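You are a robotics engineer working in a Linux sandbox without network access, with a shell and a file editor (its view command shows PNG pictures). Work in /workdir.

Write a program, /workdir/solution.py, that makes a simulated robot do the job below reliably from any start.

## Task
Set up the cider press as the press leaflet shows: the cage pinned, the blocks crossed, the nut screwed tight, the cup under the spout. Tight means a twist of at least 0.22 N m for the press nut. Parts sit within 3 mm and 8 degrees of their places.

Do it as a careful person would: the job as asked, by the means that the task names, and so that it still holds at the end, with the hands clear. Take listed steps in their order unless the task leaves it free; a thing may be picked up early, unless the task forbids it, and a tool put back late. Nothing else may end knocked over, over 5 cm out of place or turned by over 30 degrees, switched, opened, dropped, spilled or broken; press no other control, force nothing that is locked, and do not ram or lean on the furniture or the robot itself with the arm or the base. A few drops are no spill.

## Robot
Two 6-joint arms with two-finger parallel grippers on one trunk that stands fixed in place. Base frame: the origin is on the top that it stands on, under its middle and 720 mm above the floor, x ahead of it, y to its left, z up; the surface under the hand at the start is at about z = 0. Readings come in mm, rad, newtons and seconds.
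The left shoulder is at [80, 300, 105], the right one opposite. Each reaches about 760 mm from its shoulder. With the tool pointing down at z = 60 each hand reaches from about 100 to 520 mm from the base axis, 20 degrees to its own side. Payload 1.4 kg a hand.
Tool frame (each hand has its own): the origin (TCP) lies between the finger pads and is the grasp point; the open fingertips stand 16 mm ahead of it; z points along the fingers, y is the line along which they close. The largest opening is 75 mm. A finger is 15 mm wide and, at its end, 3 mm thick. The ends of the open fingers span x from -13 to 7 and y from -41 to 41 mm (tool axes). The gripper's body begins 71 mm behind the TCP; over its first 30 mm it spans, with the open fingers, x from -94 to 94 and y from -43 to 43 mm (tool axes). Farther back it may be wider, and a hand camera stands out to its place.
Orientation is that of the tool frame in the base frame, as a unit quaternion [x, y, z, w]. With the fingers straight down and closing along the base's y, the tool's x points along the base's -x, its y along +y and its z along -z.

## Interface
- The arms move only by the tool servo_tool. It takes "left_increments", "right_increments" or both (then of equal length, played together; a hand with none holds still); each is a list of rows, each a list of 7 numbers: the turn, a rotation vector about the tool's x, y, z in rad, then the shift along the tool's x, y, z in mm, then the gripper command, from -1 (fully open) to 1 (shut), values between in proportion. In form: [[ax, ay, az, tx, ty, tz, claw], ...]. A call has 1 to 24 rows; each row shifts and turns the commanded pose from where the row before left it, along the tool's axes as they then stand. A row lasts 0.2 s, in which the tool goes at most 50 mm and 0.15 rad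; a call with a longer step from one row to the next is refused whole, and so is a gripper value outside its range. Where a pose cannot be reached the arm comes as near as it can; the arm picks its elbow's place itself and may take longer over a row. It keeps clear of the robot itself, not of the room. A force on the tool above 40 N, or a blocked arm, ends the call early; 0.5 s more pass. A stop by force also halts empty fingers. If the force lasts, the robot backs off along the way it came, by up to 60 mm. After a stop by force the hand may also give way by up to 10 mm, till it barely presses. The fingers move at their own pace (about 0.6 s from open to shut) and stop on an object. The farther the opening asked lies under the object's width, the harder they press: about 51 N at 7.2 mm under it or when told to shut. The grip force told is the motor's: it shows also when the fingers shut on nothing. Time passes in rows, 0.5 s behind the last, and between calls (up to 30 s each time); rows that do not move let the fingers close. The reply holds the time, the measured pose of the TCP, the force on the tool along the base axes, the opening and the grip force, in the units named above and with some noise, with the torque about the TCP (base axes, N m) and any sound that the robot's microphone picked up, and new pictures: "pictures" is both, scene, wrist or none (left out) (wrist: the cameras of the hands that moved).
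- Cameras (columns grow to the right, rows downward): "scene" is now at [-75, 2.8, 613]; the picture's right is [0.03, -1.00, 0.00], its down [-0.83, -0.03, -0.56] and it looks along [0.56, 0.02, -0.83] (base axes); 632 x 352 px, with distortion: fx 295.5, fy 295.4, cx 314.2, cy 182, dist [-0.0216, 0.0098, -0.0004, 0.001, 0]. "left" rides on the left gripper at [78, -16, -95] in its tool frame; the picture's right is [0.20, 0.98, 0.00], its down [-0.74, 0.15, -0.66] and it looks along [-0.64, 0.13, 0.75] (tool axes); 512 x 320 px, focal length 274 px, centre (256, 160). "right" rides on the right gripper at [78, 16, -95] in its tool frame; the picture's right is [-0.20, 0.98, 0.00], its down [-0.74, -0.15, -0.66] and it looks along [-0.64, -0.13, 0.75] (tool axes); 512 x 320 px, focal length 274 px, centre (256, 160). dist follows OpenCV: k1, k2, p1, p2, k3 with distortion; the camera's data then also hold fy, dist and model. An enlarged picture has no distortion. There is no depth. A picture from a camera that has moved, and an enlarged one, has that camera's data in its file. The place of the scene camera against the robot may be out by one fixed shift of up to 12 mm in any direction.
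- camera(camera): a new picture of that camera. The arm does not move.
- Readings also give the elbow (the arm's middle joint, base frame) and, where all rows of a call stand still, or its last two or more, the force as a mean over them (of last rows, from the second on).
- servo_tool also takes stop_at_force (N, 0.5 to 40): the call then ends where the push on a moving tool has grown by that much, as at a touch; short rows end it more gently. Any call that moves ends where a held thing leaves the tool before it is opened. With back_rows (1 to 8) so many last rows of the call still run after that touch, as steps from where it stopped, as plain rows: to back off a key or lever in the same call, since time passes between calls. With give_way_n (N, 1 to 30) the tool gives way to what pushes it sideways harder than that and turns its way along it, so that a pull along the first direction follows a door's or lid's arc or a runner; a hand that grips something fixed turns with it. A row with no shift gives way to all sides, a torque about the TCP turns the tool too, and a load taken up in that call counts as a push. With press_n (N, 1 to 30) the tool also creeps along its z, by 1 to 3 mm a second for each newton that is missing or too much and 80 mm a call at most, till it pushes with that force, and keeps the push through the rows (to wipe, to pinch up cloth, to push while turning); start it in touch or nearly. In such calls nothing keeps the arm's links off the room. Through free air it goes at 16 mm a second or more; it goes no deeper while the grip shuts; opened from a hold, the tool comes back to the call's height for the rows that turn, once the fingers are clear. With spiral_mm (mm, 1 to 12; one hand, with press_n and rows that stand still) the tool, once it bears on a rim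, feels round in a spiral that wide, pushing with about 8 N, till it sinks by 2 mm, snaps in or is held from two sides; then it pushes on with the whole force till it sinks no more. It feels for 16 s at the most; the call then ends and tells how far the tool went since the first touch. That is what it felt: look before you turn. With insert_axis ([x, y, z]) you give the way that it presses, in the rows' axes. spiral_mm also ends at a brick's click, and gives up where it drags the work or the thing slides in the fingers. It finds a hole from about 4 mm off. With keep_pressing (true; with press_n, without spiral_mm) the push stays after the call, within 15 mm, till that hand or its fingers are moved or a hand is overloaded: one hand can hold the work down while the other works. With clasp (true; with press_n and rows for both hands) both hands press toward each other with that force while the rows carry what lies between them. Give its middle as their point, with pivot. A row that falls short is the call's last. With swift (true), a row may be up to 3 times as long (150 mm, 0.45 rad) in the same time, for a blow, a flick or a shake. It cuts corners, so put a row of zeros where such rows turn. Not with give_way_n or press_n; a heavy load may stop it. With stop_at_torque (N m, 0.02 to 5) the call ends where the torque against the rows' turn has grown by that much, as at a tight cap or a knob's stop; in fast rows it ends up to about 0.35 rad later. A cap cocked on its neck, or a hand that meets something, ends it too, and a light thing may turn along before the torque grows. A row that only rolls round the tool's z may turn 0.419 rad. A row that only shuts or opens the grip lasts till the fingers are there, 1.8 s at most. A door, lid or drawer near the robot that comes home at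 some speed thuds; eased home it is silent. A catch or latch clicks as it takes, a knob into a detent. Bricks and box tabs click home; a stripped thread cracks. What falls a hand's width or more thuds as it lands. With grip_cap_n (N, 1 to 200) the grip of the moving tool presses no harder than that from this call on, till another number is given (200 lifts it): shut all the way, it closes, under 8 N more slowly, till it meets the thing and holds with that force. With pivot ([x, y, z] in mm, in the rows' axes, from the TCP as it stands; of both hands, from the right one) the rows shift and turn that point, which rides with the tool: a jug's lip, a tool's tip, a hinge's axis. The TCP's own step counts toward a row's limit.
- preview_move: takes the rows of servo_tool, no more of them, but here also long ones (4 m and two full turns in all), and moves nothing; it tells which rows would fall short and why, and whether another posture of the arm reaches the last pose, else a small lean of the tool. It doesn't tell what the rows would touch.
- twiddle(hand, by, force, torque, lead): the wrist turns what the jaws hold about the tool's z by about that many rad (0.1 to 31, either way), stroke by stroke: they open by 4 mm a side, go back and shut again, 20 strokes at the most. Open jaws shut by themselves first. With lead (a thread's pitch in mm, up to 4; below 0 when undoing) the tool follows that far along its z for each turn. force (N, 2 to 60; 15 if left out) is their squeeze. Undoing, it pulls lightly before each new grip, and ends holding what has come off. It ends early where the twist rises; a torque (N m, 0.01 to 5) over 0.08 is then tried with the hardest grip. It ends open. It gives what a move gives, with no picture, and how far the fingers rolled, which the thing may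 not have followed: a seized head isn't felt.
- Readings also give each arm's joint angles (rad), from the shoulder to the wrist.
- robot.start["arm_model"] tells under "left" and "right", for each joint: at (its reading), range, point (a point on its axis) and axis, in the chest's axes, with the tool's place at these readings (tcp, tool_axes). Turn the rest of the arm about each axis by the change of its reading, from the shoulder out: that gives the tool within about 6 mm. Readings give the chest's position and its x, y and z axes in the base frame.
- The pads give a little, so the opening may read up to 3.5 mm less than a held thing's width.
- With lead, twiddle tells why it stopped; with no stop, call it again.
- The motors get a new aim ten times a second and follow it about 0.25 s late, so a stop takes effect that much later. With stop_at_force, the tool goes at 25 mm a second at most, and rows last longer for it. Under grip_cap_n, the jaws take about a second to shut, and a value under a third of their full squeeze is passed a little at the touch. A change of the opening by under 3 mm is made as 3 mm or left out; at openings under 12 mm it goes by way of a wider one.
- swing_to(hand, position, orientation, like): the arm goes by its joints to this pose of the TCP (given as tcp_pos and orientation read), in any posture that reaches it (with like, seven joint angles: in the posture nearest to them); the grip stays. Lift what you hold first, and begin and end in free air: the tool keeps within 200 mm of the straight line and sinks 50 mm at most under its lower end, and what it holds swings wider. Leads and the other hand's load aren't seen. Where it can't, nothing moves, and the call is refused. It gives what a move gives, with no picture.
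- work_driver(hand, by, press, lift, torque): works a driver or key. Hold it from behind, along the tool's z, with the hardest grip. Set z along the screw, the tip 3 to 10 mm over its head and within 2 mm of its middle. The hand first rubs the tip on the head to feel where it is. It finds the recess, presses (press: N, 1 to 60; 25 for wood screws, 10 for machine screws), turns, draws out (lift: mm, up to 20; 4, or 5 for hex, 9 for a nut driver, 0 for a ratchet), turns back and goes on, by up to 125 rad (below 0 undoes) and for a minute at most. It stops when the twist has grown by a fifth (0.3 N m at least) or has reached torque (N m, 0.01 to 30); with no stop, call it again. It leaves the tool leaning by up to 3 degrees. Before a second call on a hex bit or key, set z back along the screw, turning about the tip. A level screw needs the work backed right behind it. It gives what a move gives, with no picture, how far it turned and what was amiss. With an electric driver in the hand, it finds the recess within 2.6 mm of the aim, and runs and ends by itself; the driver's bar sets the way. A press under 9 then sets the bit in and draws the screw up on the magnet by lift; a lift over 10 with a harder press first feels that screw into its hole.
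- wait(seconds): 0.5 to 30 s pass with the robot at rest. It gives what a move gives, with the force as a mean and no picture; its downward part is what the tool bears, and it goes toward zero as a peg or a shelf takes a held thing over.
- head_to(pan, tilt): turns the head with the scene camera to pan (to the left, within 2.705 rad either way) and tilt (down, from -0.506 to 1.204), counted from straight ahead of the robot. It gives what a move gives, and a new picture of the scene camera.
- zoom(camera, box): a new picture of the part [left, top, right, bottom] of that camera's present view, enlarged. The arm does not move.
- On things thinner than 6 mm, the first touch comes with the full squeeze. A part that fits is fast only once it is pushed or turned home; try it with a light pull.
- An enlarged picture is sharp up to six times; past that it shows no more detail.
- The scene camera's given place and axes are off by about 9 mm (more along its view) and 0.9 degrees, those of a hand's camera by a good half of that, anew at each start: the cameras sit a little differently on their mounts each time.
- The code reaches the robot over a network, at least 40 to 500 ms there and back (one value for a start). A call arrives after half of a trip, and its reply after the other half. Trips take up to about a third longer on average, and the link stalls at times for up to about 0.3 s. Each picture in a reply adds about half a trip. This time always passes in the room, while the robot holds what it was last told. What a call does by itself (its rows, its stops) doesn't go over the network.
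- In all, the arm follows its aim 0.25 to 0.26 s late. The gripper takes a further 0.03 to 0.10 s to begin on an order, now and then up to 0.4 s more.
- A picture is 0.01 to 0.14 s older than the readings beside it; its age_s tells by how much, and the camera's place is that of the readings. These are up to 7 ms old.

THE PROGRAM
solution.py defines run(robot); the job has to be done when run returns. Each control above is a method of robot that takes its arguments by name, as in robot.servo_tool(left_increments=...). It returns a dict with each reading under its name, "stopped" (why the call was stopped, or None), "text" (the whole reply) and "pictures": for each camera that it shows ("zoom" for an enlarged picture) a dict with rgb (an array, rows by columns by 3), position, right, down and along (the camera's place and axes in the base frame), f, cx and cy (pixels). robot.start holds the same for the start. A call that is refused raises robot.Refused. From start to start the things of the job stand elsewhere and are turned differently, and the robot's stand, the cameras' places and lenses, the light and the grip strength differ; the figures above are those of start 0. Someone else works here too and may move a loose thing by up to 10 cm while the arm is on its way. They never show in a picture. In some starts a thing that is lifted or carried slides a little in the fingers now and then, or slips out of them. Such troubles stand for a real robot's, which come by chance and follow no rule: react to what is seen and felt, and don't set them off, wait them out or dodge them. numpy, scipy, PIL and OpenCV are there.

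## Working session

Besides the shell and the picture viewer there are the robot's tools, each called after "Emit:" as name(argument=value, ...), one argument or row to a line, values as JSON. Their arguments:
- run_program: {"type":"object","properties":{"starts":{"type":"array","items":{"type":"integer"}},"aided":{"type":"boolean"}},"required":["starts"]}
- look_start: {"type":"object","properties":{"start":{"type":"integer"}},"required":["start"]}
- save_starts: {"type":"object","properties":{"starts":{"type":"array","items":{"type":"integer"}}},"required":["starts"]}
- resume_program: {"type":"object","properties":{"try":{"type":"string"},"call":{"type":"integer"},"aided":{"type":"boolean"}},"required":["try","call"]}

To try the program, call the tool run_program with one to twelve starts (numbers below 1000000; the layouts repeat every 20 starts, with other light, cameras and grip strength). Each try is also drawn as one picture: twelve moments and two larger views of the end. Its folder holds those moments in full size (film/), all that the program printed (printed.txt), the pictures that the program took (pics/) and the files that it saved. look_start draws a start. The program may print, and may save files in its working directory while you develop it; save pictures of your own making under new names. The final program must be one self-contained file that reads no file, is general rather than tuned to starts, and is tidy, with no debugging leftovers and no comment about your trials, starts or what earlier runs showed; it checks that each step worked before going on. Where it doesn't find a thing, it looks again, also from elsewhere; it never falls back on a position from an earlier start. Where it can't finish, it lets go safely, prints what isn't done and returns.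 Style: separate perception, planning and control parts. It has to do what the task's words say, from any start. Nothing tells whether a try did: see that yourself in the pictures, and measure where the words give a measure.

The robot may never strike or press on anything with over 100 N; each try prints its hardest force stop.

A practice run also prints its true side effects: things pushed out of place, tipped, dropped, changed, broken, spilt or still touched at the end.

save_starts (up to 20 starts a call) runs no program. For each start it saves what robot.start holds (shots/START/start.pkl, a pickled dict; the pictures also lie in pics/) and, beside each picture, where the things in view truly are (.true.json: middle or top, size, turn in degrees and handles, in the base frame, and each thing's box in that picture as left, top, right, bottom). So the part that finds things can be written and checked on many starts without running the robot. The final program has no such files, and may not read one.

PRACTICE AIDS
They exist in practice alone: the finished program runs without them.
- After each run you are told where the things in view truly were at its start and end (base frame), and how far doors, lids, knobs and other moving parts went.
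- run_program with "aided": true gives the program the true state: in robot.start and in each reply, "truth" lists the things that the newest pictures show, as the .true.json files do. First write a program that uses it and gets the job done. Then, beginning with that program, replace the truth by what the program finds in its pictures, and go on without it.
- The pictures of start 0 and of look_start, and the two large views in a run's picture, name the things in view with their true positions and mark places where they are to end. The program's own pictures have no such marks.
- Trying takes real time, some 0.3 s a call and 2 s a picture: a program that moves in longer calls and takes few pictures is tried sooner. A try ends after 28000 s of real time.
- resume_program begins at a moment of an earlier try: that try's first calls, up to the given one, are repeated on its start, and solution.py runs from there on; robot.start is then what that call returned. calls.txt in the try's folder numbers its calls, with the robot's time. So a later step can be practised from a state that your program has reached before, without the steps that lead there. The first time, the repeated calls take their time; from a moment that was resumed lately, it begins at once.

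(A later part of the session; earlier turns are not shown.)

```bash
cd /workdir/dev; export OMP_NUM_THREADS=1 OPENBLAS_NUM_THREADS=1; sed -n 126,180p ../src/a_geometry.py; grep -n "joint_error\|joints_to_read\|\.joints(" ../src/*.py *.py | grep -v "^arm\|^lag" | cut -c1-170
```

```text
def link_frames(hand, q):
    """The frames of the six joints and of the tool."""
    s = SIDE[hand]
    frames = [pose([60, 300 * s, 105], rz(-s * q[0]))]
    for p, R in (([20, 0, 0], ry(q[1])), ([0, 0, UPPER_ARM], ry(q[2])), ([-60, 0, 245], ry(q[3])),
                 ([0, 0, WRIST], rx(-s * (q[4] - np.pi / 2))), ([0, 0, 0], rz(-s * q[5])), (TCP_FROM_WRIST, None)):
        frames.append(frames[-1] @ pose(p, R))
    return frames


def joint_twists(hand, frames):
    """6 x 6: the twist about the base origin that each joint gives per rad."""
    s = SIDE[hand]
    axes = np.array([F[:3, k] * sign for F, k, sign in zip(frames, (2, 1, 1, 1, 0, 2), (-s, 1, 1, 1, -s, -s))])
    return np.vstack([np.cross([F[:3, 3] for F in frames[:6]], axes).T, axes.T])


def forward(hand, q):
    return link_frames(hand, q)[-1]


def inverse(hand, T):
    """The joint angles (elbow up) for a tool pose, or None beyond the arm's length."""
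    s = SIDE[hand]
    wrist = T[:3, 3] - T[:3, :3] @ TCP_FROM_WRIST - [60, 300 * s, 105]
    swing = math.atan2(wrist[1], wrist[0])
    R = rz(-swing) @ T[:3, :3]
    pitch = math.atan2(R[0, 2], R[2, 2])
    pitch += 2 * np.pi * (pitch < -1)
    out = math.hypot(wrist[0], wrist[1]) - 20 - WRIST * math.sin(pitch)
    high = wrist[2] - WRIST * math.cos(pitch)
    cosine = (out ** 2 + high ** 2 - UPPER_ARM ** 2 - FOREARM ** 2) / (2 * UPPER_ARM * FOREARM)
    if abs(cosine) > 1:
        return None
    bend = math.acos(cosine)
    shoulder = math.atan2(out, high) - math.atan2(FOREARM * math.sin(bend), UPPER_ARM + FOREARM * cosine)
    elbow = bend + FOREARM_BEND
    return np.array([-s * swing, shoulder, elbow, pitch - shoulder - elbow,
                     np.pi / 2 + s * math.asin(max(-1, min(1, R[1, 2]))), -s * math.atan2(R[1, 0], R[1, 1])])


def braced(hand, T, weight, at):
    """The command that keeps the soft arm at a pose under a weight, which hangs at a point in tool axes."""
    q = inverse(hand, T) if weight else None
    if q is None:
        return T
    torques = weight * np.hstack([UP, np.cross(apply(T, at), UP)]) @ joint_twists(hand, link_frames(hand, q))
    return forward(hand, q + torques / STIFFNESS)


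def wrist_reach(q):
    """How far the wrist is ahead of the first joint's axis. Near that axis the arm cannot follow the tool."""
    return 20 + UPPER_ARM * math.sin(q[1]) + FOREARM * math.sin(q[1] + q[2] - FOREARM_BEND) + WRIST * math.sin(sum(q[1:4]))


../src/e_world.py:122:    def joint_error(self, hand, q):
../src/e_world.py:126:        return self.q[hand] + self.joint_error(hand, self.q[hand])
../src/e_world.py:129:        return moved(forward(hand, self.joints(hand)), self.filter.value[hand, "play"])
../src/e_world.py:131:    def joints_to_read(self, hand, q):
../src/e_world.py:132:        return q - self.joint_error(hand, q - self.joint_error(hand, q))
../src/e_world.py:137:        return self.read[hand] @ inv(self.tool(hand)) @ T if q is None else forward(hand, self.joints_to_read(hand, q))
../src/e_world.py:140:        q = self.joints(hand) if q is None else q
../src/e_world.py:155:            arm_solids(hand, self.joints(hand)), gripper_solids(hand, round(self.gap[hand])).at(self.tool(hand)))])
../src/g_plan.py:238:        return np.inf if q is None else posture_cost(q - self.world.joint_error(hand, q))
../src/g_plan.py:246:        return abs(self.world.joints(hand) - PARK).max() < 0.12
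../src/g_plan.py:265:        own = own_room(hand, q - self.world.joint_error(hand, q), front)
../src/g_plan.py:430:        start, obstacles = world.joints(hand), self.obstacles(hand, parked=False)
../src/h_control.py:82:        legs = [(forward(hand, world.joints_to_read(hand, q).clip(JOINT_LOW + 0.04, JOINT_HIGH - 0.04)),
../src/i_skills.py:22:            if not self.planner.parked(mover) if goal is PARK else abs(self.world.joints(mover) - goal).max() > 0.01:
../src/i_skills.py:39:            arms.travel(hand, [(world.joints(hand) + (PARK - world.joints(hand)) * n / 12, 1.0) for n in range(1, 13)])
../src/i_skills.py:52:            arms.travel(hand, [(raised(hand, world.joints(hand), height), 0.2) for height in (20, 40)])
fake1.py:14:        for nm,q in (('start',W.joints(hand)),('goal',goal)): print(nm,q,[lim(hand,raised(hand,q,a),load) for a in (0,15,30,45,60,100,150)])
pred.py:12:    World.tool=lambda s,h: moved(pose([60,300*SIDE[h],0]),s.filter.value[h,'base'])@pose([-60,-300*SIDE[h],0])@moved(forward(h,s.joints(h)),s.filter.value[h,'p
t4.py:13:    goal=inverse(hand,shifted(T,T[:3,:3]@step.way[0])@inv(W.filter.value[t])); q0=W.joints(hand)
```

```bash
cd /workdir; wc -l src/*.py; cat src/e_world.py
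```

```text
   185 src/a_geometry.py
   441 src/b_shapes.py
   254 src/c_vision.py
   190 src/d_search.py
   276 src/e_world.py
   258 src/f_watch.py
   524 src/g_plan.py
   165 src/h_control.py
   304 src/i_skills.py
   312 src/j_job.py
  2909 total


# ======================================================================================
# Perception: one estimate of the cameras, the arms' errors and the things
# ======================================================================================

class Filter:
    """A Kalman filter over named poses and vectors. A pose's error is a twist in its own axes.
    A linear function of the errors is a list of terms (name, matrix)."""

    def __init__(self):
        self.value, self.slot, self.cov = {}, {}, np.zeros((0, 0))

    def add(self, key, value, cov):
        if key not in self.slot:
            self.slot[key] = slice(len(self.cov), len(self.cov) + len(cov))
            self.cov = np.pad(self.cov, (0, len(cov)))
        self.value[key] = value
        self.fade(key, 0.0, cov)

    def fade(self, key, keep, cov):
        """Keeps a share of an error and adds an independent one."""
        slot = self.slot[key]
        self.cov[slot] *= keep
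        self.cov[:, slot] *= keep
        self.cov[slot, slot] += cov

    def matrix(self, terms):
        H = np.zeros((len(terms[0][1]), len(self.cov)))
        for key, block in terms:
            H[:, self.slot[key]] += block
        return H

    def shake(self, terms, cov):
        """Adds one error that several values share; the terms tell what it does to each."""
        G = self.matrix([(key, block.T) for key, block in terms])
        self.cov += G.T @ cov @ G

    def spread(self, terms):
        H = self.matrix(terms)
        return H @ self.cov @ H.T

    def redefine(self, key, value, terms):
        A = np.eye(len(self.cov))
        A[self.slot[key]] = self.matrix(terms)
        self.value[key], self.cov = value, A @ self.cov @ A.T

    def update(self, terms, information, drive):
        """Takes in a measurement of the terms; `drive` is its information times its value."""
        H = self.matrix(terms)
        shared = self.cov @ H.T
        gain = shared @ np.linalg.inv(np.eye(len(H)) + information @ H @ shared)
        step, cov = gain @ drive, self.cov - gain @ information @ shared.T
        self.cov = (cov + cov.T) / 2
        for key, value in self.value.items():
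            change = step[self.slot[key]]
            self.value[key] = moved(value, change) if value.ndim == 2 else value + change


class Thing:
    def __init__(self, kind):
        self.kind, self.shape, self.hand = kind, kind.shape, None
        self.lost, self.fallen = False, False  # not where it was believed to be; slipped out of the fingers
        self.fitted, self.turns = kind is PRESS, 0.0  # a part of the press; how far it has been screwed on
        self.seated = False  # its height and level are known from what it lies on
        self.share, self.shown = 0.0, False  # how much of it the last picture could show, and whether it did
        self.misses = 0  # pictures in a row that lacked it
        self.evidence, self.doubted = 1.0, False  # how well it showed when found; a better find may take its place


def read_pose(readings, hand):
    return pose(readings[hand + "_tcp_pos"], Rotation.from_quat(readings[hand + "_orientation"]).as_matrix())


def error_basis(q):
    """How offsets, gain errors and sag turn into errors of the joint angles."""
    sag = np.zeros((6, 3))
    sag[1, 0], sag[2, 1], sag[3, 2] = math.sin(q[1]), math.sin(q[1] + q[2]), math.sin(q[1] + q[2] + q[3])
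    return np.hstack([np.eye(6), np.diag(q - [0, 0.4, 1.4, 1, np.pi / 2, 0]), sag])


class World:
    """Where everything truly is, as far as the readings and the pictures tell."""

    PLAY, JOINT_ERRORS = variances(0.7, 0.0035), np.diag([0.025] * 6 + [0.012] * 9) ** 2

    def __init__(self, start):
        self.filter, self.things, self.told_mount, self.told_shift = Filter(), [], {}, {hand: [] for hand in SIDE}
        self.read, self.q, self.gap, self.head = {}, {}, {}, np.array(start["pictures"]["scene"]["position"])
        self.filter.add("scene", np.eye(4), variances(11.0, 0.012))
        for hand in SIDE:
            turn = read_pose(start, hand)[:3, :3].T @ Picture(start["pictures"][hand], hand).told[:3, :3]
            self.told_mount[hand] = pose(CAMERA_AT * [1, SIDE[hand], 1], turn)
            self.filter.add((hand, "mount"), self.told_mount[hand], variances([3.5, 3.5, 5], 0.007))
            self.filter.add((hand, "joints"), np.zeros(15), self.JOINT_ERRORS)
            self.filter.add((hand, "play"), np.zeros(6), self.PLAY)
        self.take(start)

    def take(self, readings):
        for hand in SIDE:
            self.gap[hand] = readings[hand + "_finger_gap"]
            self.arm_at(hand, read_pose(readings, hand), np.delete(readings[hand + "_joint angles"], 2))

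    def take_picture(self, picture):
        """A hand's picture tells where that arm has come to rest, but for a fixed shift against its readings."""
        hand = picture.camera
        T = picture.told @ inv(self.told_mount[hand])
        self.told_shift[hand].append((T - self.read[hand])[:3, 3])
        self.arm_at(hand, shifted(T, -np.median(self.told_shift[hand], axis=0)), self.q[hand])

    def arm_at(self, hand, T, q):
        way = twist_between(self.read.get(hand, T), T)
        way = norm(way[:3]) + 150 * norm(way[3:])
        keep = math.exp(-way / 150) * (0.97 if way > 1 else 1)
        self.filter.value[hand, "play"] *= keep
        self.filter.fade((hand, "play"), keep, (1 - keep ** 2) * self.PLAY)
        exact = inverse(hand, T)
        self.read[hand], self.q[hand] = T, q if exact is None or abs(exact - q).max() > 0.1 else exact

    # ---- the arms

    def joint_error(self, hand, q):
        return error_basis(q) @ self.filter.value[hand, "joints"]

    def joints(self, hand):
        return self.q[hand] + self.joint_error(hand, self.q[hand])

    def tool(self, hand):
        return moved(forward(hand, self.joints(hand)), self.filter.value[hand, "play"])

    def joints_to_read(self, hand, q):
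        return q - self.joint_error(hand, q - self.joint_error(hand, q))

    def pose_to_read(self, hand, T):
        """What the arm reads when its tool is truly at a pose."""
        q = inverse(hand, moved(T, -self.filter.value[hand, "play"]))
        return self.read[hand] @ inv(self.tool(hand)) @ T if q is None else forward(hand, self.joints_to_read(hand, q))

    def tool_terms(self, hand, q=None):
        q = self.joints(hand) if q is None else q
        frames = link_frames(hand, q)
        return [((hand, "joints"), joint_twists(hand, frames) @ error_basis(q)), ((hand, "play"), adjoint(frames[-1]))]

    def doubt(self, hand, q=None):
        """The standard error of the tool's place, now or in another posture."""
        A = adjoint(inv(self.tool(hand) if q is None else forward(hand, q)))[:3]
        return math.sqrt(np.linalg.eigvalsh(self.filter.spread([(key, A @ J) for key, J in self.tool_terms(hand, q)]))[2])

    def distrust(self, hand):
        """Takes in that an arm may not be where it is believed to be."""
        self.filter.fade((hand, "joints"), 1.0, 0.15 * self.JOINT_ERRORS)

    def robot_solids(self, hands=SIDE):
        return Solids.joined([solids for hand in hands for solids in (
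            arm_solids(hand, self.joints(hand)), gripper_solids(hand, round(self.gap[hand])).at(self.tool(hand)))])

    # ---- the cameras

    def eye(self, picture):
        if picture.camera == "scene":
            return picture.told @ self.filter.value["scene"]
        return self.tool(picture.camera) @ self.filter.value[picture.camera, "mount"]

    def eye_terms(self, picture):
        own = adjoint(self.eye(picture))
        if picture.camera == "scene":
            return [("scene", own)]
        return self.tool_terms(picture.camera) + [((picture.camera, "mount"), own)]

    # ---- the things

    def of_kind(self, *kinds):
        return [thing for thing in self.things if thing.kind in kinds]

    def pose(self, thing):
        T = self.filter.value[thing]
        return self.tool(thing.hand) @ T if thing.hand else T

    def centre(self, thing):
        return apply(self.pose(thing), thing.shape.centre)

    def solids(self, thing):
        return thing.shape.solids.at(self.pose(thing))

    def seen_terms(self, thing, picture):
        """The twist of a thing against a picture's eye, in the thing's axes."""
        A = adjoint(inv(self.pose(thing)))
        carried = self.tool_terms(thing.hand) if thing.hand else []
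        return ([(thing, np.eye(6))] + [(key, A @ J) for key, J in carried]
                + [(key, -A @ J) for key, J in self.eye_terms(picture)])

    def slack(self, thing, shift, turn=None):
        """A covariance for a thing's pose; a held thing turns about the pads. A round thing's spin is left as it is."""
        turn = shift / thing.shape.levers if turn is None else np.ones(3) * turn
        pivot = apply(inv(self.filter.value[thing]), PAD) if thing.hand else thing.shape.centre
        return about(pivot, variances(shift, turn * [1, 1, 1 if thing.kind.folds else 1e-3]))

    def loosen(self, thing, shift, turn=None):
        free = np.array([1, 1, 0.1, 0.1, 0.1, 1]) if thing.seated else np.ones(6)
        self.filter.fade(thing, 1.0, self.slack(thing, shift, turn) * np.outer(free, free))

    def jolt(self, shift, turn):
        """The press may have slid on the table, with all that is fitted to it."""
        for press in self.of_kind(PRESS):
            terms = [(thing, adjoint(inv(self.pose(thing)) @ self.pose(press))) for thing in self.things if thing.fitted]
            self.filter.shake(terms, variances([shift, shift, 0], [0, 0, turn]))

    def add(self, kind, T):
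        thing = Thing(kind)
        self.filter.add(thing, T, self.slack(thing, 30, 0.15))
        self.things.append(thing)
        return thing

    def turn_frame(self, thing, spin):
        """Names a thing's pose anew, after a known turn or one that leaves it the same."""
        self.filter.redefine(thing, self.filter.value[thing] @ spin, [(thing, adjoint(inv(spin)))])

    def attach(self, thing, hand, grip):
        """From now on the thing rides with the tool, which aimed at this pose on it; the fingers have centred it."""
        off = apply(inv(self.tool(hand)) @ self.pose(thing) @ grip, PAD) - PAD
        in_hand = pose(off * [1, 0, 1]) @ inv(grip)
        thing.hand, thing.fitted, thing.seated, thing.evidence, thing.doubted = hand, False, False, 1.0, False
        A = adjoint(inv(in_hand) @ pose(PAD))
        self.filter.add(thing, in_hand, A @ variances([1.3, 0.5, 1.3], [0.02, 0.03, 0.03]) @ A.T)

    def detach(self, thing):
        T = self.pose(thing)
        terms = [(thing, np.eye(6))] + [(key, adjoint(inv(T)) @ J) for key, J in self.tool_terms(thing.hand)]
        thing.hand = None
        self.filter.redefine(thing, T, terms)
        self.loosen(thing, 0.7, 0.02)

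    def measure(self, terms, fit, picture, floor=0.25):
        """Takes in a fit. The floor stands for the errors of the shape itself."""
        shape, eye = fit.shape, self.eye(picture)
        depth = norm(apply(fit.pose, shape.centre) - eye[:3, 3])
        error = sighting_cov(shape, fit.pose, eye, floor, floor * depth / shape.radius, 1.5 * floor / shape.levers)
        soften = np.linalg.inv(np.eye(6) + fit.information @ error)
        self.filter.update(terms, soften @ fit.information, soften @ fit.drive)

    def ground(self, points):
        boards = [self.solids(board) for board in self.of_kind(*BOARDS)]
        return Solids.joined(boards).top_under(points) if boards else np.zeros(len(points))

    def touch_down(self, thing, ground, error):
        """Takes in that a thing touches a ground, which is given as a function of points."""
        T = self.pose(thing)
        points = apply(T, thing.shape.skin)
        gaps = points[:, 2] - ground(points)
        lowest = (adjoint(inv(pose(points[gaps.argmin()]))) @ adjoint(T))[2:3]
        self.filter.update([(thing, lowest)], np.array([[error ** -2]]), np.array([-gaps.min() * error ** -2]))

    def seat(self, thing, press, height):
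        """Takes in that a thing lies level at a height over the foot of the press."""
        T, information = inv(self.pose(press)) @ self.pose(thing), np.diag(np.array([0.3, 0.004, 0.004]) ** -2)
        terms = [(thing, adjoint(pose(R=T[:3, :3]))[2:5]), (press, -adjoint(pose(-T[:3, 3]))[2:5])]
        self.filter.update(terms, information, information @ [height - T[2, 3], T[1, 2], -T[0, 2]])
        thing.seated = True

    def rest(self, thing):
        """Takes in that a thing rests on the table, on a board or in a pin holder."""
        self.touch_down(thing, lambda points: 6.0, 8.0)
        T = self.pose(thing)
        points = apply(T, thing.shape.skin[thing.shape.skin[:, 2] < 5])
        heights = np.array([self.ground(points + [x, y, 0]) for x, y in ((0, 0), (8, 0), (-8, 0), (0, 8), (0, -8))])
        if thing.kind not in PARTS:
            height, errors = 0.0, [0.3, 0.002, 0.002]
        elif thing.kind is PIN and tilt(T) < 0.3:
            height, errors = BOARD_TOP, [1.0, 0.02, 0.02]
        elif np.ptp(heights) < 2 and tilt(T) < 0.14:
            height, errors = heights.mean(), [4.0, 0.012, 0.012]
        else:
            return self.touch_down(thing, lambda points: self.ground(points).clip(max=17), 5.0)
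        information = np.diag(np.array(errors) ** -2.0)
        self.filter.update([(thing, adjoint(pose(R=T[:3, :3]))[2:5])], information,
                           information @ [height - T[2, 3], T[1, 2], -T[0, 2]])
```

```bash
cd /workdir; cat src/a_geometry.py
```

```text
"""Sets up the cider press as its leaflet shows.

The file has these parts: geometry, shapes, perception, planning, control and the job itself.
Lengths are in mm and angles in rad. A pose is a 4 x 4 matrix; a twist is (shift, turn).
"""
import functools
import itertools
import math

import cv2
import numpy as np
from scipy.spatial import ConvexHull
from scipy.spatial.transform import Rotation

# ======================================================================================
# Geometry and arm kinematics
# ======================================================================================

SIDE = {"left": 1, "right": -1}
JOINT_LOW = np.array([-2.583, -1.535, 0.035, -1.535, 0.035, -2.059])
JOINT_HIGH = np.array([3.019, 2.059, 3.054, 1.535, 3.106, 2.059])
UPPER_ARM, FOREARM, FOREARM_BEND, WRIST = 264.0, 252.24, 0.2402, 74.0
TCP_FROM_WRIST, CAMERA_AT = np.array([44.0, 0.0, 166.2]), np.array([77.8, -16.1, -95.0])
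STIFFNESS = np.array([80, 80, 80, 15, 15, 15]) * 1000.0  # N mm a rad
UP = np.array([0.0, 0.0, 1.0])


def rot(vector):
    return cv2.Rodrigues(np.array(vector, float))[0]


def rotvec(R):
    return Rotation.from_matrix(R).as_rotvec()


def rx(a):
    c, s = math.cos(a), math.sin(a)
    return np.array([[1, 0, 0], [0, c, -s], [0, s, c]])


def ry(a):
    c, s = math.cos(a), math.sin(a)
    return np.array([[c, 0, s], [0, 1, 0], [-s, 0, c]])


def rz(a):
    c, s = math.cos(a), math.sin(a)
    return np.array([[c, -s, 0], [s, c, 0], [0, 0, 1]])


def pose(p=(0, 0, 0), R=None):
    T = np.eye(4)
    T[:3, 3] = p
    if R is not None:
        T[:3, :3] = R
    return T


def inv(T):
    return pose(-T[:3, :3].T @ T[:3, 3], T[:3, :3].T)


def apply(T, points):
    return np.asarray(points, float) @ T[:3, :3].T + T[:3, 3]


def unit(v):
    v = np.asarray(v, float)
    return v / (np.linalg.norm(v, axis=-1, keepdims=True) + 1e-12)


def norm(v):
    return float(np.linalg.norm(v))


def skew(v):
    return np.array([[0, -v[2], v[1]], [v[2], 0, -v[0]], [-v[1], v[0], 0]])


def wrap(a):
    return (a + np.pi) % (2 * np.pi) - np.pi


def moved(T, twist):
    """The pose after a twist in its own axes."""
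    return T @ pose(twist[:3], rot(twist[3:]))


def twist_between(A, B):
    D = inv(A) @ B
    return np.concatenate([D[:3, 3], rotvec(D[:3, :3])])


def shifted(T, shift):
    """The pose after a shift along the base axes."""
    return pose(T[:3, 3] + shift, T[:3, :3])


def adjoint(T):
    """Takes a twist in the axes of T to one about the origin of T's parent frame."""
    A = np.zeros((6, 6))
    A[:3, :3] = A[3:, 3:] = T[:3, :3]
    A[:3, 3:] = skew(T[:3, 3]) @ T[:3, :3]
    return A


def heading(T):
    return math.atan2(T[1, 0], T[0, 0])


def tilt(T):
    return math.acos(np.clip(T[2, 2], -1, 1))


def facing_down(direction):
    """The least turn that makes a direction point down."""
    axis = np.cross(unit(direction), -UP)
    return rot(math.acos(-unit(direction)[2]) * (unit(axis) if norm(axis) > 1e-6 else np.array([1.0, 0, 0])))


def tool_pose(p, yaw=0.0, lean=0.0):
    """Fingers down, leaning by `lean` toward the heading `yaw`; the camera is on the near side."""
    return pose(p, rz(yaw) @ ry(np.pi - lean))


def link_frames(hand, q):
    """The frames of the six joints and of the tool."""
    s = SIDE[hand]
    frames = [pose([60, 300 * s, 105], rz(-s * q[0]))]
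    for p, R in (([20, 0, 0], ry(q[1])), ([0, 0, UPPER_ARM], ry(q[2])), ([-60, 0, 245], ry(q[3])),
                 ([0, 0, WRIST], rx(-s * (q[4] - np.pi / 2))), ([0, 0, 0], rz(-s * q[5])), (TCP_FROM_WRIST, None)):
        frames.append(frames[-1] @ pose(p, R))
    return frames


def joint_twists(hand, frames):
    """6 x 6: the twist about the base origin that each joint gives per rad."""
    s = SIDE[hand]
    axes = np.array([F[:3, k] * sign for F, k, sign in zip(frames, (2, 1, 1, 1, 0, 2), (-s, 1, 1, 1, -s, -s))])
    return np.vstack([np.cross([F[:3, 3] for F in frames[:6]], axes).T, axes.T])


def forward(hand, q):
    return link_frames(hand, q)[-1]


def inverse(hand, T):
    """The joint angles (elbow up) for a tool pose, or None beyond the arm's length."""
    s = SIDE[hand]
    wrist = T[:3, 3] - T[:3, :3] @ TCP_FROM_WRIST - [60, 300 * s, 105]
    swing = math.atan2(wrist[1], wrist[0])
    R = rz(-swing) @ T[:3, :3]
    pitch = math.atan2(R[0, 2], R[2, 2])
    pitch += 2 * np.pi * (pitch < -1)
    out = math.hypot(wrist[0], wrist[1]) - 20 - WRIST * math.sin(pitch)
    high = wrist[2] - WRIST * math.cos(pitch)
    cosine = (out ** 2 + high ** 2 - UPPER_ARM ** 2 - FOREARM ** 2) / (2 * UPPER_ARM * FOREARM)
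    if abs(cosine) > 1:
        return None
    bend = math.acos(cosine)
    shoulder = math.atan2(out, high) - math.atan2(FOREARM * math.sin(bend), UPPER_ARM + FOREARM * cosine)
    elbow = bend + FOREARM_BEND
    return np.array([-s * swing, shoulder, elbow, pitch - shoulder - elbow,
                     np.pi / 2 + s * math.asin(max(-1, min(1, R[1, 2]))), -s * math.atan2(R[1, 0], R[1, 1])])


def braced(hand, T, weight, at):
    """The command that keeps the soft arm at a pose under a weight, which hangs at a point in tool axes."""
    q = inverse(hand, T) if weight else None
    if q is None:
        return T
    torques = weight * np.hstack([UP, np.cross(apply(T, at), UP)]) @ joint_twists(hand, link_frames(hand, q))
    return forward(hand, q + torques / STIFFNESS)


def wrist_reach(q):
    """How far the wrist is ahead of the first joint's axis. Near that axis the arm cannot follow the tool."""
    return 20 + UPPER_ARM * math.sin(q[1]) + FOREARM * math.sin(q[1] + q[2] - FOREARM_BEND) + WRIST * math.sin(sum(q[1:4]))


def joint_room(q):
    """How far a posture is from the joints' ends and from the stretched arm."""
    if q is None:
        return -1.0
    return min((q - JOINT_LOW).min(), (JOINT_HIGH - q).min(), 0.84 - 0.87 * math.cos(q[2] - FOREARM_BEND))
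```

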